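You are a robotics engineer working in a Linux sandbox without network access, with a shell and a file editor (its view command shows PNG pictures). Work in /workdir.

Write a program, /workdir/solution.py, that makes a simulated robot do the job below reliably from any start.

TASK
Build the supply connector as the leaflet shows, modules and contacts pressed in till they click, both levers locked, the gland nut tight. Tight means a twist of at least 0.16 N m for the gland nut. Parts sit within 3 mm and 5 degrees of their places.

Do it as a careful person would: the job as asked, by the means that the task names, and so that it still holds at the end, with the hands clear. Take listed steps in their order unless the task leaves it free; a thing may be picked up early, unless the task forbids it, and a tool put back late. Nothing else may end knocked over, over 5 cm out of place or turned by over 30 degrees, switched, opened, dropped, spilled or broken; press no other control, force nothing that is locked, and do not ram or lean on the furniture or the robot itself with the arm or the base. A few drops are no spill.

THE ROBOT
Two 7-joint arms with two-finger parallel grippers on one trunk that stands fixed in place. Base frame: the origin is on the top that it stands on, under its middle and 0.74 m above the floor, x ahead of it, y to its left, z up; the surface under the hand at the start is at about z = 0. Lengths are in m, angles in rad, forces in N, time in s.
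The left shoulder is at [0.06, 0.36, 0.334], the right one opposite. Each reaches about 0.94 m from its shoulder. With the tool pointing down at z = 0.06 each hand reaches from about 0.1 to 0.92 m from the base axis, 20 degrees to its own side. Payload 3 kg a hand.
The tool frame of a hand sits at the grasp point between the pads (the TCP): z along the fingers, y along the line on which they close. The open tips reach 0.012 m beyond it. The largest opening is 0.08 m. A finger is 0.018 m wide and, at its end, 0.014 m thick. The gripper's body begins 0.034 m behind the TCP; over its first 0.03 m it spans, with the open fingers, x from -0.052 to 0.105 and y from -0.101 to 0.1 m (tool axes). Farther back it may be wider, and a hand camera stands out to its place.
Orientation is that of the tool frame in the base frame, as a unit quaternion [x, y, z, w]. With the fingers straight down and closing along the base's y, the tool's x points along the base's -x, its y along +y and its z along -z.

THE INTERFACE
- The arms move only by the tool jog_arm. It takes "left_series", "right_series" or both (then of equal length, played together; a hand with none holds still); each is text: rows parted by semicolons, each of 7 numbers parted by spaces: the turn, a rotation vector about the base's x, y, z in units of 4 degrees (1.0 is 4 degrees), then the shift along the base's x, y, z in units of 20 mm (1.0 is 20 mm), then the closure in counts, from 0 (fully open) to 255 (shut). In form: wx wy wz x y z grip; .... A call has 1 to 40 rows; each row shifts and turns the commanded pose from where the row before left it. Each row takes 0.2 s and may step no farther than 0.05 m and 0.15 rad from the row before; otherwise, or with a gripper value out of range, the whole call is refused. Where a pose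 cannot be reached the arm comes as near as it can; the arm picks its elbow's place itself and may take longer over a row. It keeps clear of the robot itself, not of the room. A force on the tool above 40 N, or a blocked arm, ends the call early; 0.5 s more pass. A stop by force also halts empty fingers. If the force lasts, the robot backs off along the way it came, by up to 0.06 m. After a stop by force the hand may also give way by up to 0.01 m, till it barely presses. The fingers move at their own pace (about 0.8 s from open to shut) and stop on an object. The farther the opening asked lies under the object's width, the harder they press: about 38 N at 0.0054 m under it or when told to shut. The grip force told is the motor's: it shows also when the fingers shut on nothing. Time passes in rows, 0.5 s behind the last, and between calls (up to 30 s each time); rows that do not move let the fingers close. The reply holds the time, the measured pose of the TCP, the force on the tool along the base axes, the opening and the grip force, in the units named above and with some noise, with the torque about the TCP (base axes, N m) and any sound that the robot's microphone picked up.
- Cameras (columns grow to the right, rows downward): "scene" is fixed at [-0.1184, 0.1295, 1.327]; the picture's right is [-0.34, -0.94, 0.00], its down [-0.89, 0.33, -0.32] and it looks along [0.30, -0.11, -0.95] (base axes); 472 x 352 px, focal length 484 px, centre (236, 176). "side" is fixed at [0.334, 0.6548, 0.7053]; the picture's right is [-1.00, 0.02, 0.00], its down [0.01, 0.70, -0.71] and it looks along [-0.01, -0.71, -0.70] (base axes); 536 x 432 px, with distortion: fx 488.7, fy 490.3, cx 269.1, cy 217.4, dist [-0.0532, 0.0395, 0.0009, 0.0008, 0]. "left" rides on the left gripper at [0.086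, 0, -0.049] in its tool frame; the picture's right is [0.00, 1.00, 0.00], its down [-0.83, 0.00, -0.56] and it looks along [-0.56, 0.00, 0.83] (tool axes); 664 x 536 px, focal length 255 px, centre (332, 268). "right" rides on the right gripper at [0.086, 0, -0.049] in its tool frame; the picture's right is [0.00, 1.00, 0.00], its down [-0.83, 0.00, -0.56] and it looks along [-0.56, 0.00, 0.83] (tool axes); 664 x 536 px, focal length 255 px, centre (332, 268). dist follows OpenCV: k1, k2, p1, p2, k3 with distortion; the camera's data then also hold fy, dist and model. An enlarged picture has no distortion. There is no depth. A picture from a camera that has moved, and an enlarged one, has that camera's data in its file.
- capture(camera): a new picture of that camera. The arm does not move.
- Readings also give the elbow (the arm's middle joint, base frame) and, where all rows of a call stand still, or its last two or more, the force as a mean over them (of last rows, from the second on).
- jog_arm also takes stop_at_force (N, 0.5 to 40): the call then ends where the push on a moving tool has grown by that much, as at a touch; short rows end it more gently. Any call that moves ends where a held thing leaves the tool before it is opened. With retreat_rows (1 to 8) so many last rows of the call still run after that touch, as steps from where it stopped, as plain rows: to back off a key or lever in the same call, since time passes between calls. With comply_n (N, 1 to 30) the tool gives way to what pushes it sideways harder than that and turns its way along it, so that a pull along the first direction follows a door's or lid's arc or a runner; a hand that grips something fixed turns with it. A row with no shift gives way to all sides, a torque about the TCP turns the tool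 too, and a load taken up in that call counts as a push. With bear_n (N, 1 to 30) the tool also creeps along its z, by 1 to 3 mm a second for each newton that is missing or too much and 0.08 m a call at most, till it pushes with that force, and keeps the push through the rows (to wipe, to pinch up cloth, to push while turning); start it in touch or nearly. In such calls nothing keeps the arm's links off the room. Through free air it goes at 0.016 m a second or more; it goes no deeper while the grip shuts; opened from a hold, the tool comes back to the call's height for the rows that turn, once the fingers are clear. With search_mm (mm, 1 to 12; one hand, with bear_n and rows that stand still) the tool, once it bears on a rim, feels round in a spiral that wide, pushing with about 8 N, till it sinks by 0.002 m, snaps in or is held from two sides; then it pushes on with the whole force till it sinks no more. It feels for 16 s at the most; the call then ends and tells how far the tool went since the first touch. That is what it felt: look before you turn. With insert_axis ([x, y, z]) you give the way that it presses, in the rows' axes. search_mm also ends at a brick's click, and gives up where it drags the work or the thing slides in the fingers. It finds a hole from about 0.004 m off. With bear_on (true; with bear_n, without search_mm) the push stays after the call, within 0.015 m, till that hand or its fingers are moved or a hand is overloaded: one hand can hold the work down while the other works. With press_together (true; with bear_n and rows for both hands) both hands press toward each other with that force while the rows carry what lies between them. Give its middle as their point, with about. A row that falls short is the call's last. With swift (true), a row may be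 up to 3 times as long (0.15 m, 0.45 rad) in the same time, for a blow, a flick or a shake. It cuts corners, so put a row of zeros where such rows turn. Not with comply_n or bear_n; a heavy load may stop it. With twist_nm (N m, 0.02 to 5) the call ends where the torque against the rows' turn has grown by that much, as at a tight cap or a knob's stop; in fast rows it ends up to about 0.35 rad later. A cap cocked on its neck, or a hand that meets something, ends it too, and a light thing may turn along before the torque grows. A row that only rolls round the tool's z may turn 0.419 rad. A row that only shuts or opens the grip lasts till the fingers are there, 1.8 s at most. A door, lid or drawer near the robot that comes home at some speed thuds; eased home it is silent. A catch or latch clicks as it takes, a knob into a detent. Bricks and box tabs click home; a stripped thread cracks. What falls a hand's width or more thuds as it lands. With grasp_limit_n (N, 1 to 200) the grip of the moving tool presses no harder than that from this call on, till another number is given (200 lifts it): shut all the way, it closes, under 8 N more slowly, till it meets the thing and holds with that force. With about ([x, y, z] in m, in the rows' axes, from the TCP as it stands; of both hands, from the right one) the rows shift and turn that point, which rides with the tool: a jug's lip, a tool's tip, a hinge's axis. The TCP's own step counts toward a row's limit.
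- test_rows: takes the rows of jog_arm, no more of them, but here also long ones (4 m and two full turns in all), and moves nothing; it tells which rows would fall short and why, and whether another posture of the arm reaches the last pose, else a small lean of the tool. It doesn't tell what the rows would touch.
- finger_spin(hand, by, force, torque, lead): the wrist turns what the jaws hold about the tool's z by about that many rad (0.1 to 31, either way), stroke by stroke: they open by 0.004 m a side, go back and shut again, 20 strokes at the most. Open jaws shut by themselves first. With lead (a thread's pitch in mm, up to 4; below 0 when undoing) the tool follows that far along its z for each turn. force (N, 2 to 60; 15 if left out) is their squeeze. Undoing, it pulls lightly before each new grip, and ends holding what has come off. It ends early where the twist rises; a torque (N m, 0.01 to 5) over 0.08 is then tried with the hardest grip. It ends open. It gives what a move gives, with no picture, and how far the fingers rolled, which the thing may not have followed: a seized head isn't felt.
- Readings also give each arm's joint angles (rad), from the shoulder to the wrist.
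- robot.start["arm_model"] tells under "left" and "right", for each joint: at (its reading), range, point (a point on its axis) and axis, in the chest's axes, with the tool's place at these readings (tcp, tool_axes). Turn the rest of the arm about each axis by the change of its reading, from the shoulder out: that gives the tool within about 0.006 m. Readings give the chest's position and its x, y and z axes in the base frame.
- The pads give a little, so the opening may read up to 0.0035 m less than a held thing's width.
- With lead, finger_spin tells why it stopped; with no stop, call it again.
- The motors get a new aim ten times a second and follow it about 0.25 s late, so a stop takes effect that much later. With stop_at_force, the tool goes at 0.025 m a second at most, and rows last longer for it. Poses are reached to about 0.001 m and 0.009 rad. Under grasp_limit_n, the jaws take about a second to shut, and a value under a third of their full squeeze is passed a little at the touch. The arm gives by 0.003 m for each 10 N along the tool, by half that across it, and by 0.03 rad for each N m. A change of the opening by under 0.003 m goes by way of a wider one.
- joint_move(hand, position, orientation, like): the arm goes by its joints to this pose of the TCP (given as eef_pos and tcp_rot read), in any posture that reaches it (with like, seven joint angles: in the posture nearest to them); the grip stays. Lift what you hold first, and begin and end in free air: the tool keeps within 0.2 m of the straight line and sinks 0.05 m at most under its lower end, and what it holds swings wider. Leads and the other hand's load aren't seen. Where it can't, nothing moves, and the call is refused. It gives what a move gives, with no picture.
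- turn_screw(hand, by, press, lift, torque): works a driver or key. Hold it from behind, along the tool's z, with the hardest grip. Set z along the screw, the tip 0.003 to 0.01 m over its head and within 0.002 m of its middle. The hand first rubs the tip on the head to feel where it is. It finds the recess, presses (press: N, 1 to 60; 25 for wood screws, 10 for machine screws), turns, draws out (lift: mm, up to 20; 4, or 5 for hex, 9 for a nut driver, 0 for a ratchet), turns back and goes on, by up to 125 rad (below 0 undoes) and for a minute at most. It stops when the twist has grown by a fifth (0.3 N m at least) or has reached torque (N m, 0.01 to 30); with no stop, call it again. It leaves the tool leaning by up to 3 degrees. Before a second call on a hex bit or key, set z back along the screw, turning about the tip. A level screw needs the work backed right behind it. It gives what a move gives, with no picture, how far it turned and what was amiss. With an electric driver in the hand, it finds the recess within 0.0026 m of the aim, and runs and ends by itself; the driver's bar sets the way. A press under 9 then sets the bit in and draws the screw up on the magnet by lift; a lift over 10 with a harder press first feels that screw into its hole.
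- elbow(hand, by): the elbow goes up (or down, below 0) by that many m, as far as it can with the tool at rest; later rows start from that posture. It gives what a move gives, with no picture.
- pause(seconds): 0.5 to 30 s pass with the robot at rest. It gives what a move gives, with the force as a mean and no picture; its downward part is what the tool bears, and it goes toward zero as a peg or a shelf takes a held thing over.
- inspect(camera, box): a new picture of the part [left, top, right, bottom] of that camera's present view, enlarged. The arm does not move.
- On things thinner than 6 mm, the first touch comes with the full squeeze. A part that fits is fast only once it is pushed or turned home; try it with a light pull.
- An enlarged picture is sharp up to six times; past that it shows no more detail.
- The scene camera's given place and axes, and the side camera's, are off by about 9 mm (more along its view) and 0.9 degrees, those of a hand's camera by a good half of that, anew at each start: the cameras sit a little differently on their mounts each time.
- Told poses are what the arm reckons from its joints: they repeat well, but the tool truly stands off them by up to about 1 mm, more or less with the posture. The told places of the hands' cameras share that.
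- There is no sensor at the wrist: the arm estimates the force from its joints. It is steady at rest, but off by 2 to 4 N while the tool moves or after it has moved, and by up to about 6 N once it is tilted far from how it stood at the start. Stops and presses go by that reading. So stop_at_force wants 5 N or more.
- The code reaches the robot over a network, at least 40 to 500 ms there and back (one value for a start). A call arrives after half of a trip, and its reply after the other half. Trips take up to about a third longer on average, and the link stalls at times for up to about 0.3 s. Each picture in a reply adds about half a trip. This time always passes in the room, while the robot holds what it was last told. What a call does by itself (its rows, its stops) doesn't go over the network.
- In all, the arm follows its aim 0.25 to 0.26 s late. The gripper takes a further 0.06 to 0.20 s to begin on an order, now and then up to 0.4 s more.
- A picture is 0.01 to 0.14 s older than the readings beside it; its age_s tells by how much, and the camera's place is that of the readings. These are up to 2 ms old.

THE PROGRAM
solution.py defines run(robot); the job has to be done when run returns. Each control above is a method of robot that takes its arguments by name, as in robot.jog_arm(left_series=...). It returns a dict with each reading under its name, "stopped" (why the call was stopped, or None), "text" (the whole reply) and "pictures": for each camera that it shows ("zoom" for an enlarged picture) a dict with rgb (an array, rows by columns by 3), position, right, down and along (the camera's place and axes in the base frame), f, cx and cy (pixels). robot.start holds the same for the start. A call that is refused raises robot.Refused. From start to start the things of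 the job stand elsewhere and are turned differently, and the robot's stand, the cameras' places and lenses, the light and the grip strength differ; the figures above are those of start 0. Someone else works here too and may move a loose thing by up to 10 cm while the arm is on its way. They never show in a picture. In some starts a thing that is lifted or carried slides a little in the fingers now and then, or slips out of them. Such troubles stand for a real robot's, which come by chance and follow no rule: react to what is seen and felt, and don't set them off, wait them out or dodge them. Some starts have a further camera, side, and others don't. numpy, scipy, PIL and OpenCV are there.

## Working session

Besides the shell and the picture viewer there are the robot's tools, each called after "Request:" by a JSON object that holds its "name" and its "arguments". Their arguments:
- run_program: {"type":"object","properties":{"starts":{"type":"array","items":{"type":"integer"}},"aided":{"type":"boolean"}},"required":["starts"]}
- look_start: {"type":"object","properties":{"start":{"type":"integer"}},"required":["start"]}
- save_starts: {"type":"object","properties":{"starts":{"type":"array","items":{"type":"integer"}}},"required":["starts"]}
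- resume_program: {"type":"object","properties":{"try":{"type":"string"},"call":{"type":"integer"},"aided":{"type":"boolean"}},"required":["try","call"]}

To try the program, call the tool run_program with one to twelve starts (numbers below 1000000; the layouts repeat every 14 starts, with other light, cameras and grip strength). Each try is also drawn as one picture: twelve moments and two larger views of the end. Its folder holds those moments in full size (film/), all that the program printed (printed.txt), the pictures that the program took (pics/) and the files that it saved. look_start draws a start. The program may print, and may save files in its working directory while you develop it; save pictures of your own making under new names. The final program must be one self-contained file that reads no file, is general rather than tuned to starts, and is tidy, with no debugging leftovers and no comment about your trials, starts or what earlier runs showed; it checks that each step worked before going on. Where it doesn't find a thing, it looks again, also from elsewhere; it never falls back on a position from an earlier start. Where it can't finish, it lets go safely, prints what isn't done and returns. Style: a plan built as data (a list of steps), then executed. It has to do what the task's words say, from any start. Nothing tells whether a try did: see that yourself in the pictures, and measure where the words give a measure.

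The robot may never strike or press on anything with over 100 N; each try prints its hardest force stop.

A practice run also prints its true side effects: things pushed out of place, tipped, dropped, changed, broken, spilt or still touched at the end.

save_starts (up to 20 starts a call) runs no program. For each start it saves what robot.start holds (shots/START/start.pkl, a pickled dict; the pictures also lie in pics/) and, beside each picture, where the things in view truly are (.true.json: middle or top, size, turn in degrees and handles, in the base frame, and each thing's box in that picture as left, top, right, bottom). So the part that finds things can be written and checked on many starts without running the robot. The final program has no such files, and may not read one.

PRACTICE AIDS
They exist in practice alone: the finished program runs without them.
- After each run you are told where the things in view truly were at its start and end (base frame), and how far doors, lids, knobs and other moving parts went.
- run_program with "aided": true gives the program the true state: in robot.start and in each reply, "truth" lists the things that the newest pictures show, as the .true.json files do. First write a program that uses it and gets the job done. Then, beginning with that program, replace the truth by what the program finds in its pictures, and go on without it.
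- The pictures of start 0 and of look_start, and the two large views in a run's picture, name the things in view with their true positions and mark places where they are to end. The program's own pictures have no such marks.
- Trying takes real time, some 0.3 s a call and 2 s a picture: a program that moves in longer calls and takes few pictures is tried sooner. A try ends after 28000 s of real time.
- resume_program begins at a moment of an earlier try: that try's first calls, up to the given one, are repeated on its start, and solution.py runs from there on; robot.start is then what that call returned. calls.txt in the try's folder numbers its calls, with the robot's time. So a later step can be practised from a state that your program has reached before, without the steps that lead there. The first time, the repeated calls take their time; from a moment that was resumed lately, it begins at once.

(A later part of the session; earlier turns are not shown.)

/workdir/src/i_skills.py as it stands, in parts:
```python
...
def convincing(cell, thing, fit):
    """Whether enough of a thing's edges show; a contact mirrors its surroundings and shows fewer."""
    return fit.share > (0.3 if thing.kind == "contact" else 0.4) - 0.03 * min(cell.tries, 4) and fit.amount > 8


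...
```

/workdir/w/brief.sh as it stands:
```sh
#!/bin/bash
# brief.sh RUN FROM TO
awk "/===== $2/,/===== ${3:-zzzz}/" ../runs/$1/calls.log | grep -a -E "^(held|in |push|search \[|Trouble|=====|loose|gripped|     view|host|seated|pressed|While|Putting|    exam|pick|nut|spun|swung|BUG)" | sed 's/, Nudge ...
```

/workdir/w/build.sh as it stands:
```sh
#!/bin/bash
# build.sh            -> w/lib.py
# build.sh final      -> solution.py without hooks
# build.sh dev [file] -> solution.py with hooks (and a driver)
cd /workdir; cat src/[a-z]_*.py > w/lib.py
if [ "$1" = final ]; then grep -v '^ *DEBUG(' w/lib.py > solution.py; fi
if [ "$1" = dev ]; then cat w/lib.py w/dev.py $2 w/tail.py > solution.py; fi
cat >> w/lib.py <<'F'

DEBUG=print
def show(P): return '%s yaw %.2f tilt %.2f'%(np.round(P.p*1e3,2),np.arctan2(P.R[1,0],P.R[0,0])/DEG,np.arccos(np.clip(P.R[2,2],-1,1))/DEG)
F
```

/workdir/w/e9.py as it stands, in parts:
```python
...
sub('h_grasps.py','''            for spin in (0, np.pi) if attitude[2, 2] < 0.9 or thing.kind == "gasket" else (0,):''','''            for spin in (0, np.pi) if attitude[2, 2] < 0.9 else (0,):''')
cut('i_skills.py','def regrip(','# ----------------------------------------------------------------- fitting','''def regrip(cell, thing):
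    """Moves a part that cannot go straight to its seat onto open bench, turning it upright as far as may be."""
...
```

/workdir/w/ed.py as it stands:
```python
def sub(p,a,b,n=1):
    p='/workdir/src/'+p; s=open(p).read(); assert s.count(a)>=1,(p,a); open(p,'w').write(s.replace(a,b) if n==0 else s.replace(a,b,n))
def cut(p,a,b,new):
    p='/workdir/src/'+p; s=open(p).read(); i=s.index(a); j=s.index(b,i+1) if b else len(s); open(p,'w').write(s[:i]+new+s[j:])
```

Request:
{"name": "resume_program", "arguments": {"try": "071_start159", "call": 339}}

```text
start 159: the program ran to its end; ended at 734 s after 35 calls; force stops 0; side effects: none; picture: runs/072_start159/film.png
truly, at the start (base frame, m): module frame middle [0.37, -0.092, 0.009], turned 108.0 degrees; red gasket middle [0.206, -0.45, 0.013], turned -102.0 degrees; connector hood middle [0.382, -0.453, 0.04], turned 84.0 degrees; blue gland plug middle [0.127, -0.634, 0.012], turned 98.0 degrees; beige signal module middle [0.339, 0.197, 0.022], turned 107.0 degrees; blue air module middle [0.147, -0.113, 0.018], turned 175.0 degrees; black power module middle [0.23, 0.249, 0.018], turned -48.0 degrees; green data module middle [0.098, -0.078, 0.018], turned 96.0 degrees; orange motor module middle [0.294, 0.295, 0.018], turned 158.0 degrees; white coax module middle [0.425, 0.019, 0.018], turned 101.0 degrees; power contact middle [0.414, -0.233, 0.017], turned 179.0 degrees; gland nut middle [0.419, -0.576, 0.013], turned 5.0 degrees; connector leaflet middle [0.594, -0.093, 0.133], turned -95.0 degrees; contact rack middle [0.37, -0.265, 0.009], turned -90.0 degrees; gasket rest middle [0.206, -0.45, 0.005], turned -102.0 degrees; right locking lever middle [0.255, -0.283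, 0.027], turned to 48.0 degrees (shut 0.0, open 48.0)
truly, at the end (base frame, m): module frame middle [0.255, -0.176, 0.049], turned -90.0 degrees; red gasket middle [0.206, -0.45, 0.013], turned -102.0 degrees; connector hood middle [0.382, -0.453, 0.04], turned 84.0 degrees; blue gland plug middle [0.127, -0.634, 0.012], turned 98.0 degrees; beige signal module middle [0.255, -0.129, 0.061], turned 90.0 degrees; blue air module middle [0.255, -0.149, 0.061], turned 89.0 degrees; black power module middle [0.255, -0.17, 0.061], turned -90.0 degrees; green data module middle [0.255, -0.19, 0.061], turned 90.0 degrees; orange motor module middle [0.255, -0.211, 0.061], turned -90.0 degrees; white coax module middle [0.255, -0.232, 0.061], turned 90.0 degrees; power contact middle [0.262, -0.17, 0.08], turned -133.0 degrees; gland nut middle [0.419, -0.576, 0.013], turned 5.0 degrees
truly, parts that move: right locking lever turns from 0 (shut) to 48 (open) degrees: 48 at the start, 48 to 48 on the way, 48 at the end; left locking lever turns from 0 (shut) to 48 (open) degrees: 48 at the start, 48 to 48 on the way, 48 at the end
The connector is built.
```

```bash
cd /workdir/w && ./brief.sh 072_start159 "the second contact" | cut -c1-130; ./build.sh final; python unused.py ../solution.py; awk 'length>120' ../solution.py; ./build.sh dev
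```

```text
===== the second contact in the black module 0 step 13 cpu 0 rss 100
pick second contact ('right', '[ 0.   -0.91 31.38] yaw -90.00 tilt 165.00', 27, (6.2)
112 loose second contact [  33.64 -511.5     0.02] yaw 31.20 tilt 0.00 moved [0.  1.4 0. ] 0.48 58
gripped 9.9 [ 1.0917  0.1706 -0.2037]
113 held second contact moved [ 0.7 -1.  -0.2] [-0.8 -0.2  0.2] 0.52 34
114 held second contact moved [ 0.3 -0.1 -0.3] [-0.2  0.   0.1] 0.40 33
115 host black module [ 255.48 -170.9    42.89] yaw -0.14 tilt 0.00 moved [ 0.8 -0.8 -0.1] 0.58 84
116 held second contact moved [-0.  -0.9 -0.3] [ 0.  0. -0.] 0.30 40
117 host black module [ 255.4  -170.92   42.91] yaw -0.18 tilt 0.00 moved [ 0.7 -0.9 -0.1] 0.60 73
in [1.  0.4 5.8] [ 0.4  1.9 -0.1] lift -0.0
push 25 [ 1.4  1.  -0.1] [0.  1.8 4.7] 1
unused ['__call__', 'run', '__add__', '__mul__']
attrs never read set()
undefined set()
```

```bash
cd /workdir/w && python - <<'E'
from ed import *
sub('i_skills.py','(0.3 if thing.kind == "contact" else 0.4)','(0.26 if thing.kind == "contact" else 0.4)')
E
sed -n '/^def convincing/,/^$/p' ../src/i_skills.py; ./build.sh dev; rm -rf /tmp/src_073; cp -r ../src /tmp/src_073; df -h /workdir | tail -1
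```

```text
def convincing(cell, thing, fit):
    """Whether enough of a thing's edges show; a contact mirrors its surroundings and shows fewer."""
    return fit.share > (0.26 if thing.kind == "contact" else 0.4) - 0.03 * min(cell.tries, 4) and fit.amount > 8

/dev/vda        252G   18G   64G  22% /
```

Request:
{"name": "run_program", "arguments": {"starts": [161,162,163,164,165,166,167]}}

```text
start 161: the program ran to its end; ended at 1461 s after 671 calls; force stops 0; side effects: none; picture: runs/073_start161/film.png
truly, at the start (base frame, m): module frame middle [0.426, 0.161, 0.009], turned -90.0 degrees; red gasket middle [0.327, -0.34, 0.013], turned -110.0 degrees; connector hood middle [0.178, -0.601, 0.04], turned 168.0 degrees; blue gland plug middle [0.433, -0.2, 0.012], turned -34.0 degrees; beige signal module middle [0.093, 0.097, 0.018], turned 146.0 degrees; blue air module middle [0.371, 0.185, 0.018], turned -14.0 degrees; black power module middle [0.486, 0.332, 0.018], turned -141.0 degrees; green data module middle [0.358, 0.361, 0.018], turned 74.0 degrees; orange motor module middle [0.132, 0.043, 0.018], turned -86.0 degrees; white coax module middle [0.132, -0.004, 0.018], turned -54.0 degrees; power contact middle [0.377, 0.048, 0.017], turned 150.0 degrees; power contact middle [0.312, -0.197, 0.015], turned -84.0 degrees; gland nut middle [0.009, -0.219, 0.013], turned -63.0 degrees; connector leaflet middle [0.6, 0.014, 0.133], turned -99.0 degrees; contact rack middle [0.37, -0.165, 0.009], turned -90.0 degrees; gasket rest middle [0.327, -0.34, 0.005], turned -110.0 degrees
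truly, at the end (base frame, m): module frame middle [0.255, -0.076, 0.049], turned -90.0 degrees; red gasket middle [0.255, -0.079, 0.039], turned 90.0 degrees; connector hood middle [0.255, -0.08, 0.082], turned -91.0 degrees; blue gland plug middle [0.255, -0.079, 0.12], turned -6.0 degrees; beige signal module middle [0.254, -0.028, 0.061], turned 90.0 degrees; blue air module middle [0.254, -0.049, 0.061], turned -90.0 degrees; black power module middle [0.255, -0.07, 0.061], turned 90.0 degrees; green data module middle [0.255, -0.09, 0.061], turned -90.0 degrees; orange motor module middle [0.255, -0.111, 0.061], turned 91.0 degrees; white coax module middle [0.255, -0.131, 0.061], turned 89.0 degrees; power contact middle [0.262, -0.07, 0.08], turned -135.0 degrees; power contact middle [0.247, -0.07, 0.08], turned 33.0 degrees; gland nut middle [0.255, -0.08, 0.123], turned -120.0 degrees
truly, parts that move: left locking lever turns from 0 (shut) to 48 (open) degrees: 48 at the start, -0 to 48 on the way, 0.2 at the end; right locking lever turns from 0 (shut) to 48 (open) degrees: 48 at the start, 0 to 48 on the way, 0 at the end
Trouble with the second contact in the black module: the second contact is not where it was
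Trouble with the hood on the housing: the hood does not sit in the fingers as it should
Putting the hood down by feel.
Trouble with the hood on the housing: the hood is not where it was
The connector is built.

start 162: the program ran to its end; ended at 998 s after 494 calls; force stops 0; side effects: none; picture: runs/073_start162/film.png
truly, at the start (base frame, m): module frame middle [0.381, 0.08, 0.009], turned -89.0 degrees; red gasket middle [0.269, -0.274, 0.013], turned -85.0 degrees; connector hood middle [0.268, -0.537, 0.04], turned 175.0 degrees; blue gland plug middle [0.363, -0.306, 0.012], turned 22.0 degrees; beige signal module middle [0.241, 0.173, 0.022], turned 41.0 degrees; blue air module middle [0.171, 0.034, 0.018], turned 119.0 degrees; black power module middle [0.369, 0.26, 0.018], turned -86.0 degrees; green data module middle [0.196, 0.239, 0.022], turned 107.0 degrees; orange motor module middle [0.12, 0.061, 0.018], turned 83.0 degrees; white coax module middle [0.466, 0.335, 0.018], turned -60.0 degrees; power contact middle [0.03, -0.162, 0.017], turned 75.0 degrees; power contact middle [0.367, -0.211, 0.017], turned 159.0 degrees; gland nut middle [0.344, -0.386, 0.013], turned -81.0 degrees; connector leaflet middle [0.611, -0.131, 0.133], turned -107.0 degrees; contact rack middle [0.37, -0.115, 0.009], turned -90.0 degrees; right locking lever middle [0.255, -0.133, 0.027], turned to 48.0 degrees (shut 0.0, open 48.0)
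truly, at the end (base frame, m): module frame middle [0.255, -0.027, 0.049], turned -90.0 degrees; red gasket middle [0.255, -0.03, 0.039], turned 90.0 degrees; connector hood middle [0.255, -0.029, 0.082], turned -91.0 degrees; blue gland plug middle [0.255, -0.029, 0.12], turned 22.0 degrees; beige signal module middle [0.255, 0.021, 0.061], turned 90.0 degrees; blue air module middle [0.255, 0.0, 0.061], turned 90.0 degrees; black power module middle [0.255, -0.02, 0.061], turned -90.0 degrees; green data module middle [0.255, -0.041, 0.061], turned 90.0 degrees; orange motor module middle [0.255, -0.062, 0.061], turned 90.0 degrees; white coax module middle [0.255, -0.082, 0.061], turned -90.0 degrees; power contact middle [0.262, -0.02, 0.08], turned 120.0 degrees; power contact middle [0.248, -0.02, 0.08], turned -109.0 degrees; gland nut middle [0.255, -0.029, 0.123], turned -1.0 degrees
truly, parts that move: right locking lever turns from 0 (shut) to 48 (open) degrees: 48 at the start, 0 to 48 on the way, 0 at the end; left locking lever turns from 0 (shut) to 48 (open) degrees: 48 at the start, -0 to 48 on the way, 0.2 at the end
Trouble with calibrating the right camera: the looks of the right camera at the housing do not agree
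The connector is built.

start 163: the program ran to its end; ended at 714 s after 325 calls; force stops 0; side effects: none; picture: runs/073_start163/film.png
truly, at the start (base frame, m): module frame middle [0.396, 0.035, 0.009], turned 80.0 degrees; red gasket middle [0.25, -0.308, 0.013], turned -94.0 degrees; connector hood middle [0.356, -0.267, 0.04], turned 93.0 degrees; blue gland plug middle [0.449, -0.421, 0.012], turned 75.0 degrees; beige signal module middle [0.279, 0.123, 0.018], turned -151.0 degrees; blue air module middle [0.13, -0.029, 0.018], turned -6.0 degrees; black power module middle [0.042, 0.188, 0.018], turned -102.0 degrees; green data module middle [0.397, 0.216, 0.018], turned -20.0 degrees; orange motor module middle [0.086, -0.047, 0.018], turned 125.0 degrees; white coax module middle [0.375, 0.275, 0.018], turned -175.0 degrees; power contact middle [0.148, -0.18, 0.017], turned -6.0 degrees; power contact middle [0.165, -0.319, 0.005], turned -89.0 degrees; gland nut middle [0.451, -0.316, 0.013], turned -169.0 degrees; connector leaflet middle [0.56, 0.039, 0.133], turned -95.0 degrees; contact rack middle [0.37, -0.115, 0.009], turned -90.0 degrees; gasket rest middle [0.25, -0.308, 0.005], turned -94.0 degrees
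truly, at the end (base frame, m): module frame middle [0.256, -0.025, 0.049], turned -90.0 degrees; red gasket middle [0.25, -0.308, 0.013], turned -94.0 degrees; connector hood middle [0.356, -0.267, 0.04], turned 93.0 degrees; beige signal module middle [0.256, 0.022, 0.061], turned -90.0 degrees; blue air module middle [0.256, 0.002, 0.061], turned 90.0 degrees; black power module middle [0.256, -0.019, 0.061], turned 90.0 degrees; green data module middle [0.256, -0.04, 0.061], turned -89.0 degrees; orange motor module middle [0.256, -0.06, 0.061], turned -90.0 degrees; white coax module middle [0.256, -0.081, 0.061], turned 90.0 degrees; power contact middle [0.264, -0.019, 0.08], turned 41.0 degrees; power contact middle [0.153, -0.291, 0.006], turned 86.0 degrees; gland nut middle [0.451, -0.316, 0.013], turned -169.0 degrees
truly, parts that move: left locking lever turns from 0 (shut) to 48 (open) degrees: 48 at the start, 48 to 48 on the way, 48 at the end; right locking lever turns from 0 (shut) to 48 (open) degrees: 48 at the start, 48 to 48 on the way, 48 at the end
Trouble with the second contact in the black module: the second contact was not between the fingers
Trouble with the second contact in the black module: the second contact is nowhere to be seen
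Trouble with the second contact in the black module: the second contact is nowhere to be seen
Trouble with the second contact in the black module: the second contact is nowhere to be seen
Trouble with the second contact in the black module: the second contact is nowhere to be seen
Trouble with the second contact in the black module: the second contact is nowhere to be seen
Trouble with the second contact in the black module: the second contact is nowhere to be seen
Not done: the second contact in the black module; the gasket on the housing; the hood on the housing; locking the left lever; locking the right lever; the plug

start 164: the program ran to its end; ended at 1322 s after 619 calls; force stops 0; side effects: none; picture: runs/073_start164/film.png
truly, at the start (base frame, m): module frame middle [0.36, 0.066, 0.009], turned -90.0 degrees; red gasket middle [0.221, -0.24, 0.013], turned -103.0 degrees; connector hood middle [0.481, -0.399, 0.04], turned -140.0 degrees; blue gland plug middle [0.394, -0.281, 0.012], turned 179.0 degrees; beige signal module middle [0.286, 0.458, 0.022], turned 123.0 degrees; blue air module middle [0.041, 0.199, 0.009], turned -175.0 degrees; black power module middle [0.103, 0.146, 0.018], turned -145.0 degrees; green data module middle [0.249, 0.289, 0.022], turned 100.0 degrees; orange motor module middle [0.404, 0.201, 0.018], turned -87.0 degrees; white coax module middle [0.432, 0.283, 0.018], turned 109.0 degrees; power contact middle [0.426, 0.097, 0.017], turned -109.0 degrees; power contact middle [0.333, -0.244, 0.017], turned -103.0 degrees; gland nut middle [0.076, -0.235, 0.013], turned 81.0 degrees; connector leaflet middle [0.601, 0.001, 0.133], turned -92.0 degrees; contact rack middle [0.37, -0.065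, 0.009], turned -90.0 degrees; right locking lever middle [0.255, -0.083, 0.027], turned to 48.0 degrees (shut 0.0, open 48.0)
truly, at the end (base frame, m): module frame middle [0.255, 0.023, 0.049], turned -90.0 degrees; red gasket middle [0.255, 0.02, 0.039], turned 90.0 degrees; connector hood middle [0.255, 0.02, 0.082], turned -91.0 degrees; blue gland plug middle [0.255, 0.02, 0.12], turned 180.0 degrees; beige signal module middle [0.255, 0.071, 0.061], turned -90.0 degrees; blue air module middle [0.255, 0.05, 0.061], turned -90.0 degrees; black power module middle [0.255, 0.03, 0.061], turned -90.0 degrees; green data module middle [0.255, 0.009, 0.061], turned 90.0 degrees; orange motor module middle [0.255, -0.012, 0.061], turned -90.0 degrees; white coax module middle [0.255, -0.032, 0.061], turned -90.0 degrees; power contact middle [0.248, 0.029, 0.08], turned -66.0 degrees; power contact middle [0.263, 0.029, 0.08], turned -88.0 degrees; gland nut middle [0.255, 0.02, 0.123], turned -120.0 degrees
truly, parts that move: right locking lever turns from 0 (shut) to 48 (open) degrees: 48 at the start, 0.1 to 48 on the way, 0.1 at the end; left locking lever turns from 0 (shut) to 48 (open) degrees: 48 at the start, -0 to 48 on the way, 0.2 at the end
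Trouble with the blue module in the frame: the blue module is not where it was
Trouble with the blue module in the frame: the blue module slipped out of the fingers
The connector is built.

start 165: the program ran to its end; ended at 1718 s after 803 calls; force stops 0; side effects: none; picture: runs/073_start165/film.png
truly, at the start (base frame, m): module frame middle [0.136, -0.045, 0.009], turned 103.0 degrees; red gasket middle [0.221, -0.352, 0.013], turned -86.0 degrees; connector hood middle [0.409, -0.365, 0.04], turned -170.0 degrees; blue gland plug middle [0.303, -0.498, 0.012], turned -19.0 degrees; beige signal module middle [0.384, 0.171, 0.018], turned -48.0 degrees; blue air module middle [0.087, 0.149, 0.018], turned -37.0 degrees; black power module middle [0.147, 0.195, 0.018], turned 0.0 degrees; green data module middle [0.421, 0.297, 0.018], turned 6.0 degrees; orange motor module middle [0.438, -0.052, 0.018], turned 127.0 degrees; white coax module middle [0.211, 0.162, 0.022], turned -144.0 degrees; power contact middle [0.338, 0.051, 0.017], turned 164.0 degrees; power contact middle [0.42, -0.159, 0.017], turned -18.0 degrees; gland nut middle [0.431, -0.552, 0.013], turned -94.0 degrees; connector leaflet middle [0.589, -0.061, 0.133], turned -91.0 degrees; contact rack middle [0.37, -0.165, 0.009], turned -90.0 degrees; gasket rest middle [0.221, -0.352, 0.005], turned -86.0 degrees
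truly, at the end (base frame, m): module frame middle [0.254, -0.076, 0.049], turned -90.0 degrees; red gasket middle [0.255, -0.079, 0.039], turned 90.0 degrees; connector hood middle [0.255, -0.08, 0.082], turned -91.0 degrees; blue gland plug middle [0.254, -0.08, 0.12], turned 71.0 degrees; beige signal module middle [0.254, -0.029, 0.061], turned -90.0 degrees; blue air module middle [0.254, -0.049, 0.061], turned 89.0 degrees; black power module middle [0.254, -0.07, 0.061], turned 90.0 degrees; green data module middle [0.254, -0.09, 0.061], turned 90.0 degrees; orange motor module middle [0.254, -0.111, 0.061], turned 89.0 degrees; white coax module middle [0.254, -0.131, 0.061], turned -90.0 degrees; power contact middle [0.262, -0.07, 0.08], turned -165.0 degrees; power contact middle [0.247, -0.07, 0.08], turned 14.0 degrees; gland nut middle [0.255, -0.08, 0.123], turned -60.0 degrees
truly, parts that move: left locking lever turns from 0 (shut) to 48 (open) degrees: 48 at the start, 0 to 48 on the way, 0.1 at the end; right locking lever turns from 0 (shut) to 48 (open) degrees: 48 at the start, 0.1 to 48 on the way, 0.1 at the end
Trouble with the gasket on the housing: the gasket cannot be brought there as it is held
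While clearing the left hand: the gasket cannot be brought there as it is held
While clearing the left hand: the gasket cannot be brought there as it is held
While clearing the left hand: the gasket cannot be brought there as it is held
Trouble with the gasket on the housing: the gasket cannot be brought there as it is held
While clearing the left hand: the gasket cannot be brought there as it is held
While clearing the left hand: the gasket cannot be brought there as it is held
While clearing the left hand: the gasket cannot be brought there as it is held
Trouble with the gasket on the housing: the gasket cannot be brought there as it is held
While clearing the left hand: the gasket cannot be brought there as it is held
While clearing the left hand: the gasket cannot be brought there as it is held
While clearing the left hand: the gasket cannot be brought there as it is held
Trouble with the gasket on the housing: the gasket cannot be brought there as it is held
While clearing the left hand: the gasket cannot be brought there as it is held
While clearing the left hand: the gasket cannot be brought there as it is held
While clearing the left hand: the gasket cannot be brought there as it is held
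Trouble with the gasket on the housing: the gasket cannot be brought there as it is held
While clearing the left hand: the gasket cannot be brought there as it is held
While clearing the left hand: the gasket cannot be brought there as it is held
While clearing the left hand: the gasket cannot be brought there as it is held
Trouble with the gasket on the housing: the gasket was not between the fingers
The connector is built.

start 166: the program ran to its end; ended at 1039 s after 579 calls; force stops 0; side effects: none; picture: runs/073_start166/film.png
truly, at the start (base frame, m): module frame middle [0.399, -0.016, 0.009], turned 137.0 degrees; red gasket middle [0.197, -0.343, 0.013], turned -93.0 degrees; connector hood middle [0.374, -0.474, 0.04], turned 140.0 degrees; blue gland plug middle [0.253, -0.586, 0.012], turned 18.0 degrees; beige signal module middle [0.456, 0.159, 0.018], turned -37.0 degrees; blue air module middle [0.284, 0.396, 0.018], turned -19.0 degrees; black power module middle [0.296, 0.175, 0.022], turned 128.0 degrees; green data module middle [0.427, 0.088, 0.018], turned -110.0 degrees; orange motor module middle [0.241, 0.208, 0.022], turned 52.0 degrees; white coax module middle [0.057, 0.163, 0.018], turned 90.0 degrees; power contact middle [0.163, -0.008, 0.017], turned 91.0 degrees; power contact middle [0.32, -0.22, 0.017], turned 148.0 degrees; gland nut middle [0.329, -0.346, 0.013], turned 21.0 degrees; connector leaflet middle [0.607, -0.102, 0.133], turned -95.0 degrees; gasket rest middle [0.197, -0.343, 0.005], turned -93.0 degrees; right locking lever middle [0.255, -0.183, 0.027], turned to 48.0 degrees (shut 0.0, open 48.0)
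truly, at the end (base frame, m): module frame middle [0.254, -0.075, 0.049], turned -90.0 degrees; red gasket middle [0.255, -0.08, 0.039], turned -90.0 degrees; connector hood middle [0.255, -0.08, 0.082], turned -90.0 degrees; blue gland plug middle [0.255, -0.081, 0.12], turned -120.0 degrees; beige signal module middle [0.254, -0.028, 0.061], turned -90.0 degrees; blue air module middle [0.254, -0.049, 0.061], turned 90.0 degrees; black power module middle [0.254, -0.069, 0.061], turned 90.0 degrees; green data module middle [0.254, -0.09, 0.061], turned 90.0 degrees; orange motor module middle [0.254, -0.11, 0.061], turned 90.0 degrees; white coax module middle [0.254, -0.131, 0.061], turned -90.0 degrees; power contact middle [0.247, -0.069, 0.08], turned -29.0 degrees; power contact middle [0.262, -0.069, 0.08], turned 117.0 degrees; gland nut middle [0.255, -0.08, 0.123], turned 60.0 degrees
truly, parts that move: right locking lever turns from 0 (shut) to 48 (open) degrees: 48 at the start, 0 to 48 on the way, 0 at the end; left locking lever turns from 0 (shut) to 48 (open) degrees: 48 at the start, -0 to 48 on the way, 0 at the end
Trouble with calibrating the left camera: the looks of the left camera at the housing do not agree
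Trouble with calibrating the right camera: the looks of the right camera at the housing do not agree
Trouble with the first contact in the black module: the first contact slipped out of the fingers
The connector is built.

start 167: the program ran to its end; ended at 1231 s after 587 calls; force stops 0; side effects: none; picture: runs/073_start167/film.png
truly, at the start (base frame, m): module frame middle [0.068, 0.154, 0.009], turned 47.0 degrees; red gasket middle [0.192, -0.285, 0.013], turned -67.0 degrees; connector hood middle [0.197, -0.497, 0.04], turned 163.0 degrees; blue gland plug middle [0.342, -0.303, 0.012], turned 66.0 degrees; beige signal module middle [0.113, 0.027, 0.018], turned -178.0 degrees; blue air module middle [0.387, 0.022, 0.018], turned 70.0 degrees; black power module middle [0.24, 0.456, 0.018], turned -177.0 degrees; green data module middle [0.346, 0.387, 0.018], turned -131.0 degrees; orange motor module middle [0.373, 0.112, 0.018], turned 173.0 degrees; white coax module middle [0.457, 0.096, 0.018], turned -56.0 degrees; power contact middle [0.374, -0.15, 0.023], turned -57.0 degrees; power contact middle [0.285, 0.107, 0.016], turned 138.0 degrees; gland nut middle [0.055, -0.122, 0.013], turned 11.0 degrees; connector leaflet middle [0.614, -0.106, 0.133], turned -92.0 degrees; contact rack middle [0.381, -0.115, 0.009], turned -106.0 degrees; right locking lever middle [0.255, -0.133, 0.027], turned to 48.0 degrees (shut 0.0, open 48.0)
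truly, at the end (base frame, m): module frame middle [0.255, -0.027, 0.049], turned -90.0 degrees; red gasket middle [0.255, -0.03, 0.039], turned -90.0 degrees; connector hood middle [0.255, -0.03, 0.082], turned -91.0 degrees; blue gland plug middle [0.254, -0.03, 0.12], turned 108.0 degrees; beige signal module middle [0.255, 0.021, 0.061], turned -90.0 degrees; blue air module middle [0.255, 0.0, 0.061], turned 90.0 degrees; black power module middle [0.255, -0.021, 0.061], turned -89.0 degrees; green data module middle [0.255, -0.041, 0.061], turned -90.0 degrees; orange motor module middle [0.255, -0.062, 0.061], turned 90.0 degrees; white coax module middle [0.255, -0.082, 0.061], turned -90.0 degrees; power contact middle [0.262, -0.021, 0.08], turned -54.0 degrees; power contact middle [0.248, -0.021, 0.08], turned -128.0 degrees; gland nut middle [0.255, -0.03, 0.123], turned -60.0 degrees
truly, parts that move: right locking lever turns from 0 (shut) to 48 (open) degrees: 48 at the start, 0 to 48 on the way, 0 at the end; left locking lever turns from 0 (shut) to 48 (open) degrees: 48 at the start, 0.1 to 48 on the way, 0.2 at the end
Trouble with the hood on the housing: the hood does not sit in the fingers as it should
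Putting the hood down by feel.
The connector is built.
```

```bash
cd /workdir/runs; for d in 071_* 073_*; do echo $d $(stat -c %y $d/v001.pkl | cut -c12-19) $(stat -c %y $d/calls.log | cut -c12-19) $(stat -c %y $d/film.png | cut -c12-19) $(grep -a -o "cpu [0-9]*" $d/calls.log | tail -1); done; uptime; ps aux --sort=-%cpu | head -4 | cut -c1-150; cd /workdir/w; awk '/===== the second contact in the black module 0/,0' ../runs/073_start163/calls.log | grep -a -v "^pick second contact None" | sed 's/head pan, tilt: \[[^]]*\]//; s/ q \[[^]]*\] drift [0-9.]*//' | cut -c1-190 | head -60
```

```text
071_start154 10:48:16 11:10:45 00:00:00 cpu 178
071_start155 10:48:33 11:10:06 00:00:00 cpu 205
071_start156 10:48:15 11:09:58 00:00:00 cpu 194
071_start157 10:48:20 11:11:33 00:00:00 cpu 200
071_start158 10:48:15 11:11:44 00:00:00 cpu 193
071_start159 10:48:31 11:48:50 00:00:00 cpu 497
071_start160 10:48:33 11:11:24 00:00:00 cpu 199
073_start161 12:19:38 12:55:00 00:00:00 cpu 254
073_start162 12:20:29 12:45:13 00:00:00 cpu 182
073_start163 12:19:44 14:04:27 00:00:00 cpu 4670
073_start164 12:19:48 12:51:08 00:00:00 cpu 212
073_start165 12:20:35 13:02:54 00:00:00 cpu 335
073_start166 12:19:46 12:46:29 00:00:00 cpu 227
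073_start167 12:20:35 12:51:12 00:00:00 cpu 224
 14:06:05 up 21:13,  0 users,  load average: 0.35, 0.76, 0.91
USER       PID %CPU %MEM    VSZ   RSS TTY      STAT START   TIME COMMAND
agent    17940  5.0  0.0   5912  3192 ?        S    14:06   0:00 bash /dev/fd/3
root         1  0.4  0.3  67468 15540 ?        S<Ll Dec23   5:24 /process_api --firecracker-init --addr 0.0.0.0:2024 --max-ws-buffer-size 32768 --bloc
===== the second contact in the black module 0 step 13 cpu 131 rss 546
pick second contact ('right', '[ 0.   10.47 30.47] yaw 90.00 tilt 135.00', 79, np.float64(10.1), Nudge(skew=-0.29670597283903605, offset=0.026000000000000002, leeway=0.0, sidle=0.0))
302 t=504.4 joint_move left {} p [544.1  39.5 475.2] F [0.4, -0.3, 2.3] open 14.9 g 0.1 
303 t=506.9 joint_move left {} p [535.6 358.8 846.5] F [3.0, -0.8, 1.8] open 14.9 g 0.1 
304 t=508.8 jog_arm right {'right_series': 1, 'grasp_limit_n': 200} p [ 535.  -359.8  847.1] F [-0.2, -1.4, 1.1] open 78.7 g 0.0  
305 t=510.3 joint_move right {} p [ 600.6 -394.1  563.6] F [-0.3, -0.9, 0.0] open 78.7 g 0.1 
306 t=511.4 joint_move right {} p [ 524.6 -401.5  329.4] F [-0.6, -0.8, 1.4] open 78.7 g 0.0 
307 t=513.2 joint_move right {} p [ 229.  -414.6  203. ] F [1.5, -0.3, 1.0] open 78.7 g 0.1 
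308 t=515.1 joint_move right {} p [ 223.2 -304.2   54.6] F [-0.1, -0.1, 1.4] open 78.7 g 0.1 
309 t=515.1 inspect right {'box': [232, 215, 352, 312]} p [ 223.2 -304.2   54.6] F [-0.1, -0.1, 1.4] open 78.7 g 0.1  
     view 100
loose second contact [ 148.56 -319.42    6.75] yaw 90.99 tilt 90.00 moved [ 0.6 -0.6  1.4] 0.52 53
310 t=516.6 jog_arm right {'right_series': 4} p [ 211.9 -301.3   44. ] F [1.3, -0.3, 1.5] open 78.7 g 0.1  
311 t=519.2 jog_arm right {'right_series': 10, 'stop_at_force': 8} p [ 185.9 -293.8   17.2] F [1.2, 0.5, 1.3] open 78.7 g 0.1  
312 t=520.5 jog_arm right {'right_series': 1, 'grasp_limit_n': 200} p [ 185.9 -293.8   17.2] F [1.0, 0.5, 1.0] open 0.0 g 27.3  
gripped 0.0 [-0.3007  0.1037 -0.0225]
313 t=521.9 jog_arm right {'right_series': 1, 'grasp_limit_n': 200} p [ 185.9 -293.8   17.1] F [0.7, 0.3, 0.8] open 79.2 g 0.1  
314 t=522.8 jog_arm right {'right_series': 5} p [ 185.9 -294.7   29.9] F [0.5, -0.2, -0.9] open 79.2 g 0.0  right hand out of reach, approached as far as the arm can: row 2 (row 2: the arm w

Trouble with the second contact in the black module: the second contact was not between the fingers
315 t=523.6 jog_arm right {'right_series': 5} p [ 185.9 -294.7   29.9] F [0.5, 0.1, -0.8] open 79.2 g 0.1  right hand out of reach, approached as far as the arm can: row 1 (row 1: the arm wo
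STATE 13_1 call 315
===== the second contact in the black module 1 step 13 cpu 148 rss 546

Trouble with the second contact in the black module: the second contact is nowhere to be seen
316 t=554.3 jog_arm right {'right_series': 5} p [ 185.9 -294.7   29.9] F [0.6, 0.3, -0.3] open 79.2 g 0.1  right hand out of reach, approached as far as the arm can: row 1 (row 1: the arm wo
STATE 13_2 call 316
===== the second contact in the black module 2 step 13 cpu 1060 rss 546

Trouble with the second contact in the black module: the second contact is nowhere to be seen
317 t=585.0 jog_arm right {'right_series': 5} p [ 185.9 -294.7   29.9] F [0.6, -0.5, 0.1] open 79.2 g 0.0  right hand out of reach, approached as far as the arm can: row 1 (row 1: the arm wo
STATE 13_3 call 317
===== the second contact in the black module 3 step 13 cpu 1911 rss 546

Trouble with the second contact in the black module: the second contact is nowhere to be seen
318 t=615.8 jog_arm right {'right_series': 5} p [ 185.9 -294.7   29.9] F [0.8, -0.1, 0.5] open 79.2 g 0.1  right hand out of reach, approached as far as the arm can: row 1 (row 1: the arm wo
STATE 13_4 call 318
===== the second contact in the black module 4 step 13 cpu 2844 rss 546

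Trouble with the second contact in the black module: the second contact is nowhere to be seen
319 t=646.5 jog_arm right {'right_series': 5} p [ 185.9 -294.7   29.9] F [1.4, -0.2, 0.8] open 79.2 g 0.2  right hand out of reach, approached as far as the arm can: row 1 (row 1: the arm wo
STATE 13_5 call 319
===== the second contact in the black module 5 step 13 cpu 3758 rss 546

Trouble with the second contact in the black module: the second contact is nowhere to be seen
320 t=677.3 jog_arm right {'right_series': 5} p [ 185.9 -294.7   29.9] F [0.0, 0.1, 1.8] open 79.2 g 0.0  right hand out of reach, approached as far as the arm can: row 1 (row 1: the arm wou
STATE 13_6 call 320
===== the second contact in the black module 6 step 13 cpu 4670 rss 546

Trouble with the second contact in the black module: the second contact is nowhere to be seen
321 t=708.0 jog_arm right {'right_series': 5} p [ 185.9 -294.7   29.9] F [0.2, -0.1, 1.7] open 79.2 g 0.0  right hand out of reach, approached as far as the arm can: row 1 (row 1: the arm wo
Not done: the second contact in the black module; the gasket on the housing; the hood on the housing; locking the left lever; locking the right lever; the plug in the hood; the nut on the ho
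322 t=709.7 joint_move right {} p [ 276.8 -207.7  140.5] F [1.0, 0.0, -0.7] open 79.2 g 0.0 
323 t=711.4 joint_move right {} p [ 373.8 -264.9  317.2] F [-0.2, 0.0, 0.8] open 79.2 g 0.1 
324 t=712.9 joint_move right {} p [ 528.5 -326.6  561.1] F [-0.6, -1.8, -1.4] open 79.2 g 0.1 
325 t=714.4 joint_move right {} p [ 535.5 -360.   847.2] F [-0.5, -1.8, -0.1] open 79.2 g 0.0 
END
```

```bash
cd /workdir; sed -n '/^def lookout/,$p' src/g_survey.py | head -5; grep -n "^def " src/g_survey.py; sed -n '/^def search/,/^def look_closely/p' src/g_survey.py; sed -n '/    def lose/,/^$/p' src/f_cell.py
```

```text
43:def missing(cell):
47:def hands_for(point):
51:def take_station(cell, point, eyes):
62:def find_housing(cell):
76:def housing_in(view, housing, others):
86:def calibrate(cell, hand):
104:def scan(cell, stations, distance, slants, low, high, tile):
125:def search_bench(cell, bearing):
150:def search_round(cell, bearing, point):
168:def search(cell, near=None):
183:def take_stock(cell, views, glimpses):
197:def has_gone(cell, thing, views):
203:def clutter(cell, done):
215:def on_open_ground(cell, edge_map, views, kind, count):
240:def vetted(kind, sighting, solids):
248:def sift(cell, kind, sightings, count, close_ups):
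276:def look_alikes(shape, pose):
283:def close_views(cell, shape, pose):
296:def levelled(shape, pose):
303:def examine(views, kind, guess, things):
322:def look_closely(cell, thing):
331:def christened(cell, kind, sightings):
353:def right_way_round(cell, name, kind, sighting):
def search_bench(cell, bearing):
    """Looks over the whole bench for things that stand or lie flat on open ground."""
    middle = cell.housing.p
    low, high = np.array([-0.035, middle[1] - 0.58]), np.array([middle[0] + 0.29, middle[1] + 0.58])
    stations = [(middle + Y * y, bearing + half_turn) for side in (-1, 1)
                for y, half_turn in ((0.14 * side, 180), (0.14 * side, 0), (0.42 * side, 0), (0.42 * side, 180))]
    views = scan(cell, stations, 0.42, (15, 23), low, high, 0.29)
    if not views:
        return
    if "leaflet" not in cell.things:
        fit = spot_fixture(views, SHAPES["leaflet"], (0.48, middle[1] - 0.4), (0.75, middle[1] + 0.4), (0,), 4 * MM)
        DEBUG("leaflet", show(fit.pose), fit.share)
        if fit.share > 0.3:
            cell.things["leaflet"] = Thing("leaflet", "leaflet", Pose(fit.pose.p * [1, 1, 0], fit.pose.R), True)
    edge_map, forgotten = EdgeMap(views, low, high), []

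    def glimpses(kind, count):
        if SORTS[kind].reach < 0.01:
            edge_map.forget(clutter(cell, forgotten))
        edge_map.layers.clear()
        return on_open_ground(cell, edge_map, views, kind, count)

    take_stock(cell, views, glimpses)


def search_round(cell, bearing, point):
    """Looks round a point for things in any attitude, also on top of others."""
    column = np.linspace(point * [1, 1, 0], point * [1, 1, 0] + Z * 0.14, 15)
    top = max([column[0], *column[cell.solids().distance(column) < 5 * MM]], key=lambda place: place[2])
    stations = [(top, bearing + quarter) for quarter in (180, 90, 0, -90)]
    views = scan(cell, stations, 0.3 - top[2] / 2, (18, 28), point[:2] - 0.15, point[:2] + 0.15, 0.3)

    def glimpses(kind, _):
        shape, solids = SHAPES[kind], cell.solids()
        box = np.r_[point[:2] - 0.17, 0], np.r_[point[:2] + 0.17, 0.13]
        for score, pose in likely_poses(views, kind, *box, cell.things.values(), 150000)[:8 * SORTS[kind].needed]:
            fit = weigh(views, shape, pose, any_way(2 * MM, 2 * MM / shape.radius), solids)
            yield Sighting(fit.pose, score + fit.share, views)

    if len(views) > 1:
        take_stock(cell, views, glimpses)


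def search(cell, near=None):
    """Looks for the parts whose places aren't known: round a point if there is one, all over, then patch by patch."""
    middle, bearing = cell.housing.p, 35 * cell.searches_in_vain
    patches = [middle + [x, y, 0] for x in (-0.13, 0.14) for y in (-0.42, -0.14, 0.14, 0.42)]
    patches.sort(key=lambda patch: np.linalg.norm(patch - (middle if near is None else near)))
    rounds = [(search_round, bearing, near)] * (near is not None) + [(search_bench, bearing)]
    rounds += [(search_round, bearing + 45, patch) for patch in (middle, *patches)]
    cell.searching = True
    for look, *manner in rounds:
        if missing(cell):
            look(cell, *manner)
    cell.searching = False
    cell.searches_in_vain = (cell.searches_in_vain + 1) * bool(missing(cell))


def take_stock(cell, views, glimpses):
    """Forgets the things that some views show to be gone, and finds missing ones among the glimpses of each kind."""
    for thing in list(cell.things.values()):
        if not thing.fitted and has_gone(cell, thing, views):
            del cell.things[thing.name]
    close_ups = []
    for kind, sort in SORTS.items():
        lacking = sum(name not in cell.things for name in sort.names)
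        if lacking and missing(cell):
            for name, sighting in christened(cell, kind, sift(cell, kind, glimpses(kind, lacking), lacking, close_ups)):
                cell.things[name] = Thing(name, kind, right_way_round(cell, name, kind, sighting))
                DEBUG("FOUND", name, show(cell.things[name].pose), "%.2f" % sighting.score)


def has_gone(cell, thing, views):
    others = cell.solids([thing])
    views = views_of(views, thing.shape, thing.pose, others)
    return len(views) > 2 and weigh(views, thing.shape, thing.pose, on_the_level(2 * MM, 2 * DEG), others).share < 0.3


def clutter(cell, done):
    """Solids round the things whose edges could be taken for a small part's, but for those already done."""
    solids = Solids()
    for thing in cell.things.values():
        if thing.name == "housing" and thing.name not in done:
            solids += (block(29, 82.6, (0, 47)) + block((-54, -33), 66, (0, 10))).placed(thing.pose)
        elif thing.name not in (*done, "tray", "rack"):
            solids += thing.solids()
    done[:] = cell.things
    return solids


def on_open_ground(cell, edge_map, views, kind, count):
    """Sightings of a kind, upright if there are enough of those; those that are beyond doubt are marked so."""
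    sort, shape, solids = SORTS[kind], SHAPES[kind], cell.solids()
    loose = [thing for thing in cell.things.values() if thing.kind not in SUPPORTS and not thing.fitted]
    floors = edge_map.floors(cell.solids(loose), sum((thing.solids() for thing in loose), FEET + STAND), sort.reach,
                             0.013 * sort.needed)
    if kind == "gasket" and 0 in floors:
        floors[REST_HEIGHT] = floors[0]
    ways = on_the_level(3 * MM, min(10 * DEG, 4 * MM / shape.radius))

    def sightings(attitude, number, handicap):
        for score, pose in edge_map.candidates(shape, attitude, floors, number):
            best = views_of(views, shape, pose, solids)
            fit = weigh(best, shape, pose, ways, solids)
            if solids.distance(fit.pose(shape.skin), 0.01).min() > -4 * MM:
                yield vetted(kind, Sighting(fit.pose, score + fit.share - handicap, best), solids)

    upright = list(sightings(np.eye(3), count + 2, 0))
    for sighting in upright:
        sighting.certain = sighting.score > SURE and cell.last_seen is None if sort.needed else sighting.score > 0.75
    if sum(sighting.certain for sighting in upright) >= count:
        return upright
    return upright + [sighting for attitude in sort.tumbles for sighting in sightings(attitude, 4, 0.08)]


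def vetted(kind, sighting, solids):
    """A sighting whose score heeds the gasket's colour."""
    if kind == "gasket":
        ring = np.array(list(product((-26, 26), range(-80, 81, 5), [3]))) * MM
        sighting.score += 0.1 if redness(sighting.views, sighting.pose(ring), solids) > 0.35 else -0.3
    return sighting


def sift(cell, kind, sightings, count, close_ups):
    """The best of some sightings, up to so many; those that aren't certain have to bear a closer look."""
    shape, found, most = SHAPES[kind], [], len(close_ups) + count + 3

    def apart(sighting):
        return all(shape.solids.placed(other.pose).distance(sighting.pose(shape.skin)).min() > MM for other in found)

    refuted = []
    for sighting in sorted(sightings, key=lambda sighting: -sighting.score):
        middle = sighting.pose(shape.middle)
        if len(found) == count or sighting.score < WORTH_A_LOOK or not apart(sighting):
            continue
        DEBUG("  cand", kind, show(sighting.pose), "%.2f" % sighting.score)
        if sighting.certain:
            found.append(sighting)
        elif SORTS[kind].needed and all(np.linalg.norm(middle - point) > 0.01 for point in refuted):
            closer = [views for point, size, views in close_ups if np.linalg.norm(point - middle) + shape.radius < size]
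            if not closer and len(close_ups) < most:
                closer = [close_views(cell, shape, sighting.pose)]
                close_ups.append((middle, shape.radius + 0.012, closer[0]))
            better = examine(closer[0] if closer else [], kind, sighting.pose, cell.things.values())
            if better.score > PROVEN and apart(better):
                found.append(better)
            else:
                refuted.append(middle)
    return found


def look_alikes(shape, pose):
    """A pose and those in which the same box holds the shape another way round."""
    centre = Pose(shape.middle * Z)
    axes = [X] if shape.symmetry != 1 else [X, Y, Z]
    return [pose] + [pose * centre * Pose(R=rot(axis, np.pi)) * centre.inv() for axis in axes]


def close_views(cell, shape, pose):
    """Close pictures of a thing from its four sides; if it lies, two of them show its ends."""
    point, views = pose(shape.middle), []
    heading = pose.R[:, 2 if abs(pose.R[2, 2]) < 0.9 else 0]
    for bearing in np.arctan2(heading[1], heading[0]) / DEG + np.array([0, 90, 180, 270]):
        for spread, slants in (((-15, 0, 15), (42,)), ((-40, -20, 0, 20, 40), (20, 32))):
            hand = take_station(cell, point, eyes_round(point, 0.23 + shape.radius, np.add(bearing, spread), slants))
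            if hand:
                views.append(cell.look(hand, point + CORNERS * (shape.radius + 0.012) * [1, 1, 0.5]))
                break
    return views


def levelled(shape, pose):
    """A pose turned about the shape's middle until the most upright of its axes is vertical."""
    axis = pose.R[:, np.abs(pose.R[2]).argmax()]
    axis = axis * np.sign(axis[2])
    return pose.turned(unit(np.cross(axis, Z)) * angle_between(axis, Z), pose(shape.middle))


def examine(views, kind, guess, things):
    """Finds in some close pictures how a part lies, in whatever attitude, that is about where it is guessed to be."""
    if not views:
        return Sighting(guess, 0.0, views)
    shape, solids = SHAPES[kind], sum((thing.solids() for thing in things), Solids())
    middle, reach, spin = guess(shape.middle), max(0.012, shape.radius / 4), min(10 * DEG, 3 * MM / shape.radius)

    def best_of(starts, ways):
        return max((weigh(views, shape, start, ways, solids) for start in starts), key=Fit.evidence)

    likely = [pose for _, pose in likely_poses(views, kind, middle - reach, middle + reach, things, 30000)[:3]]
    askew = best_of([guess, *likely], any_way(3 * MM, spin))
    askew = best_of(look_alikes(shape, askew.pose), any_way(3 * MM, spin))
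    level = best_of([levelled(shape, askew.pose)], freedom(np.eye(3) * 2 * MM, [Z * spin]))
    fit = askew if askew.share > level.share + 0.05 else level
    DEBUG("    examined", len(views), "level", show(level.pose), "%.2f" % level.share, "askew", show(askew.pose), "%.2f" % askew.share, int(fit.amount))
    return vetted(kind, Sighting(fit.pose, fit.share, views), solids)


def look_closely(cell, thing):
    def lose(self, thing, why):
        """Gives up what was known of a part's place."""
        for hand, load in self.loads.items():
            if load and load[0] is thing:
                thing.pose, self.loads[hand] = self.tool(hand) * load[1], None
        self.last_seen = thing.middle
        del self.things[thing.name]
        raise Lost(f"the {thing.name} {why}")
```

```bash
cd /workdir; sed -n '/^class Nudge/,/^def /p' src/h_grasps.py; sed -n '/^def plan_pick/,/^def free_spots/p' src/h_grasps.py; sed -n '/^def take_station/,/^def find_housing/p' src/g_survey.py; sed -n '/    def go(/,/    def blinds/p' src/f_cell.py; grep -a -m1 "out of reach" runs/073_start163/calls.log | cut -c150-600
```

```text
class Nudge:
    """By how much the hand stands off a grasp that there is no room for; the closing fingers bring the part along."""
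    skew: float = 0.0       # about the vertical
    offset: float = 0.0     # along the closing line
    leeway: float = 0.0     # how much of the safety margin round the hand's body is given up
    sidle: float = 0.0      # how far the hand then draws back on the level before it rises

    def apply(self, p, R):
        R = rot(Z, self.skew) @ R
        return p + R[..., 1] * self.offset, R

    def tool(self, pose):
        return Pose(*self.apply(pose.p, pose.R))

    def way_out(self, R):
        return unit(R[..., 2] * [-1, -1, 0]) * self.sidle


NUDGES = sorted((Nudge(skew * DEG, offset * MM, leeway * MM)
                 for skew, offset, leeway in product((0, 17, -17, 30, -30), (0, 12, -12, 26, -26), (0, 4))),
                key=lambda nudge: (nudge.leeway, abs(nudge.skew) + 30 * abs(nudge.offset)))


@dataclass
class Pick:
    """How a hand takes a part."""
    hand: str
    grasp: Grasp
    nudge: Nudge
    pose: Pose          # the part's, among those in which it looks the same
    opening: float
    postures: np.ndarray
    cost: float


def shows_both_ends(held):
def plan_pick(cell, thing, goals, nudge=Nudge(), dearest=MAKESHIFT):
    """The handiest way to take a thing so that it can be brought to one of some goals; None if there is none."""
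    starts, random = twins(thing, thing.pose), np.random.default_rng(cell.tries)
    if not goals.approach:
        starts = [min(starts, key=lambda pose: pose.gap(goals.poses[0])[1])]
    spaces = {hand: cell.space(hand, [thing], other_at_rest=True) for hand in HANDS}
    whims = dict(zip(HANDS, random.uniform(0, max(cell.tries - 1, 0), 2)))
    plays = PLAYS[:2] if nudge.skew else PLAYS
    best_cost, best, options = np.inf, None, [grasp for grasp in grasps(thing.kind) if grasp.cost < dearest]
    for first in range(0, len(options), 40):
        batch = [grasp for grasp in options[first:first + 40] if grasp.cost < best_cost - 1.5]
        if not batch:
            break
        taking = np.stack([room_costs(spaces["left"], batch, starts, play, nudge) + 0.7 * k
                           for k, play in enumerate(plays)], 2)
        usable = np.flatnonzero(np.isfinite(taking).any((1, 2)))
        if not len(usable):
            continue
        batch, taking = [batch[n] for n in usable], taking[usable]
        leaving = room_costs(spaces["left"], batch, goals.poses, LETTING_GO) + goals.surcharges
        own = [grasp.cost + 2 * cell.failed_grasps.count(grasp.cost) for grasp in batch]
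        own += random.uniform(0, max(cell.tries - 1, 0), len(batch))
        least = own + taking.min((1, 2)) + leaving.min(1)
        for n, hand in product(np.argsort(least)[:12], HANDS):
            if least[n] + whims[hand] < best_cost - 1.5:
                grasp, space = batch[n], spaces[hand]
                tools = [nudge.tool(pose * grasp.tool) for pose in starts]
                cost, k, q = handiest(cell, space, tools, taking[n].min(1), start=REST_POSTURE)
                if cost < np.inf:
                    tools = [pose * grasp.tool for pose in goals.poses]
                    cost += own[n] + whims[hand] + handiest(cell, space, tools, leaving[n], goals.approach, q[0])[0]
                if cost < best_cost:
                    opening = grasp.width + plays[taking[n, k].argmin()] + 2 * abs(nudge.offset)
                    best_cost, best = cost, Pick(hand, grasp, nudge, starts[k], opening, q, cost)
    DEBUG("pick", thing.name, best and (best.hand, show(best.grasp.tool), round(best.opening * 1e3), round(best_cost, 1), nudge))
    return best


def plan_delivery(cell, hand, goals):
    """The number of the best goal for the part as it sits in the fingers, and the postures above it; or Nones."""
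    thing, held = cell.loads[hand]
    space, grasp = cell.space(hand, [thing]), Grasp(held.inv(), max(cell.opening(hand), thing.width))
    safe, tight = (room_costs(space, [grasp], goals.poses, LETTING_GO, leeway=leeway)[0] for leeway in (0, 2.5 * MM))
    costs = np.minimum(safe, tight + 3) + goals.surcharges
    return handiest(cell, space, [pose * grasp.tool for pose in goals.poses], costs, goals.approach)[1:]


def ways_to_lie(thing):
    """The attitudes in which a part may be put down, each with a surcharge for how far it then is from its seat."""
    if thing.kind == "gasket":
        return [(np.eye(3), 0)]
    if thing.kind == "contact":
        return [(ON_FACE, 0), (ON_SIDE, 0), (np.eye(3), 5)]
    return [(np.eye(3), 0), (ON_FACE, 5), (ON_SIDE, 10), (UPSIDE_DOWN, 2 * MAKESHIFT)]


def free_spots(cell, thing):
def take_station(cell, point, eyes):
    """Brings one of the cameras to one of some places; tells which, or None."""
    for hand in hands_for(point):
        try:
            cell.go_and_see(hand, point, eyes)
            return hand
        except Trouble:
            continue
    return None


def find_housing(cell):
    def go(self, hand, goals):
        """Takes an arm by its joints to one of some postures (the best first), low and clear of everything."""
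        space = self.space(hand)
        for headroom, tries in ((0.06, 30), (0.15, 60), (0.35, 250)):
            path = find_path(space, self.joints(hand), goals[:4], headroom, tries)
            if path:
                break
        else:
            raise Trouble(f"no free way for the {hand} arm")
        for a, b in zip([self.joints(hand), *path], path):
            for q in gentle_legs(hand, a, b):
                self.swing(hand, q)

    def swing(self, hand, q, splits=3):
        """One joint move; where the robot finds no way for it, two shorter ones."""
        pose = Pose(*tool_frames(hand, q))
        try:
            self.ask("joint_move", hand=hand, position=pose.p.tolist(), like=q.tolist(),
                     orientation=Rotation.from_matrix(pose.R).as_quat().tolist())
        except self.robot.Refused as refusal:
            if not splits:
                raise Trouble(f"the {hand} arm cannot go there: {refusal}") from None
            self.swing(hand, (self.joints(hand) + q) / 2, splits - 1)
            self.swing(hand, q, splits - 1)
            return
        stopped = self.now["stopped"]
        self.aims[hand] = self.tool(hand) if stopped else pose
        self.mind_load(hand, stopped)
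        if stopped:
            raise Trouble(f"the {hand} arm was stopped: {stopped}")

    def rest(self, hand):
        if travel(self.joints(hand), REST_POSTURE) > 0.3:
            self.go(hand, REST_POSTURE[None])

    def take_turn(self, hand):
        """Gets the other arm out of the way."""
        self.rest(HANDS[1 - HANDS.index(hand)])

    def ranked(self, hand, q, slack, start=None):
        """Postures and their costs, the handiest first; a wrist that is bent backwards is close to its stops."""
        start = self.joints(hand) if start is None else start
        cost = travel(q, start) + 2 * (1 - slack / ROOMY) ** 2 + 3 * (q[:, 5] < 0)
        return q[np.argsort(cost)], np.sort(cost)

    # pictures

    def blinds(self, hand):
r as the arm can: row 2 (row 2: the arm would meet the robot's body; short by 0.014 m and 0.0 rad)
```

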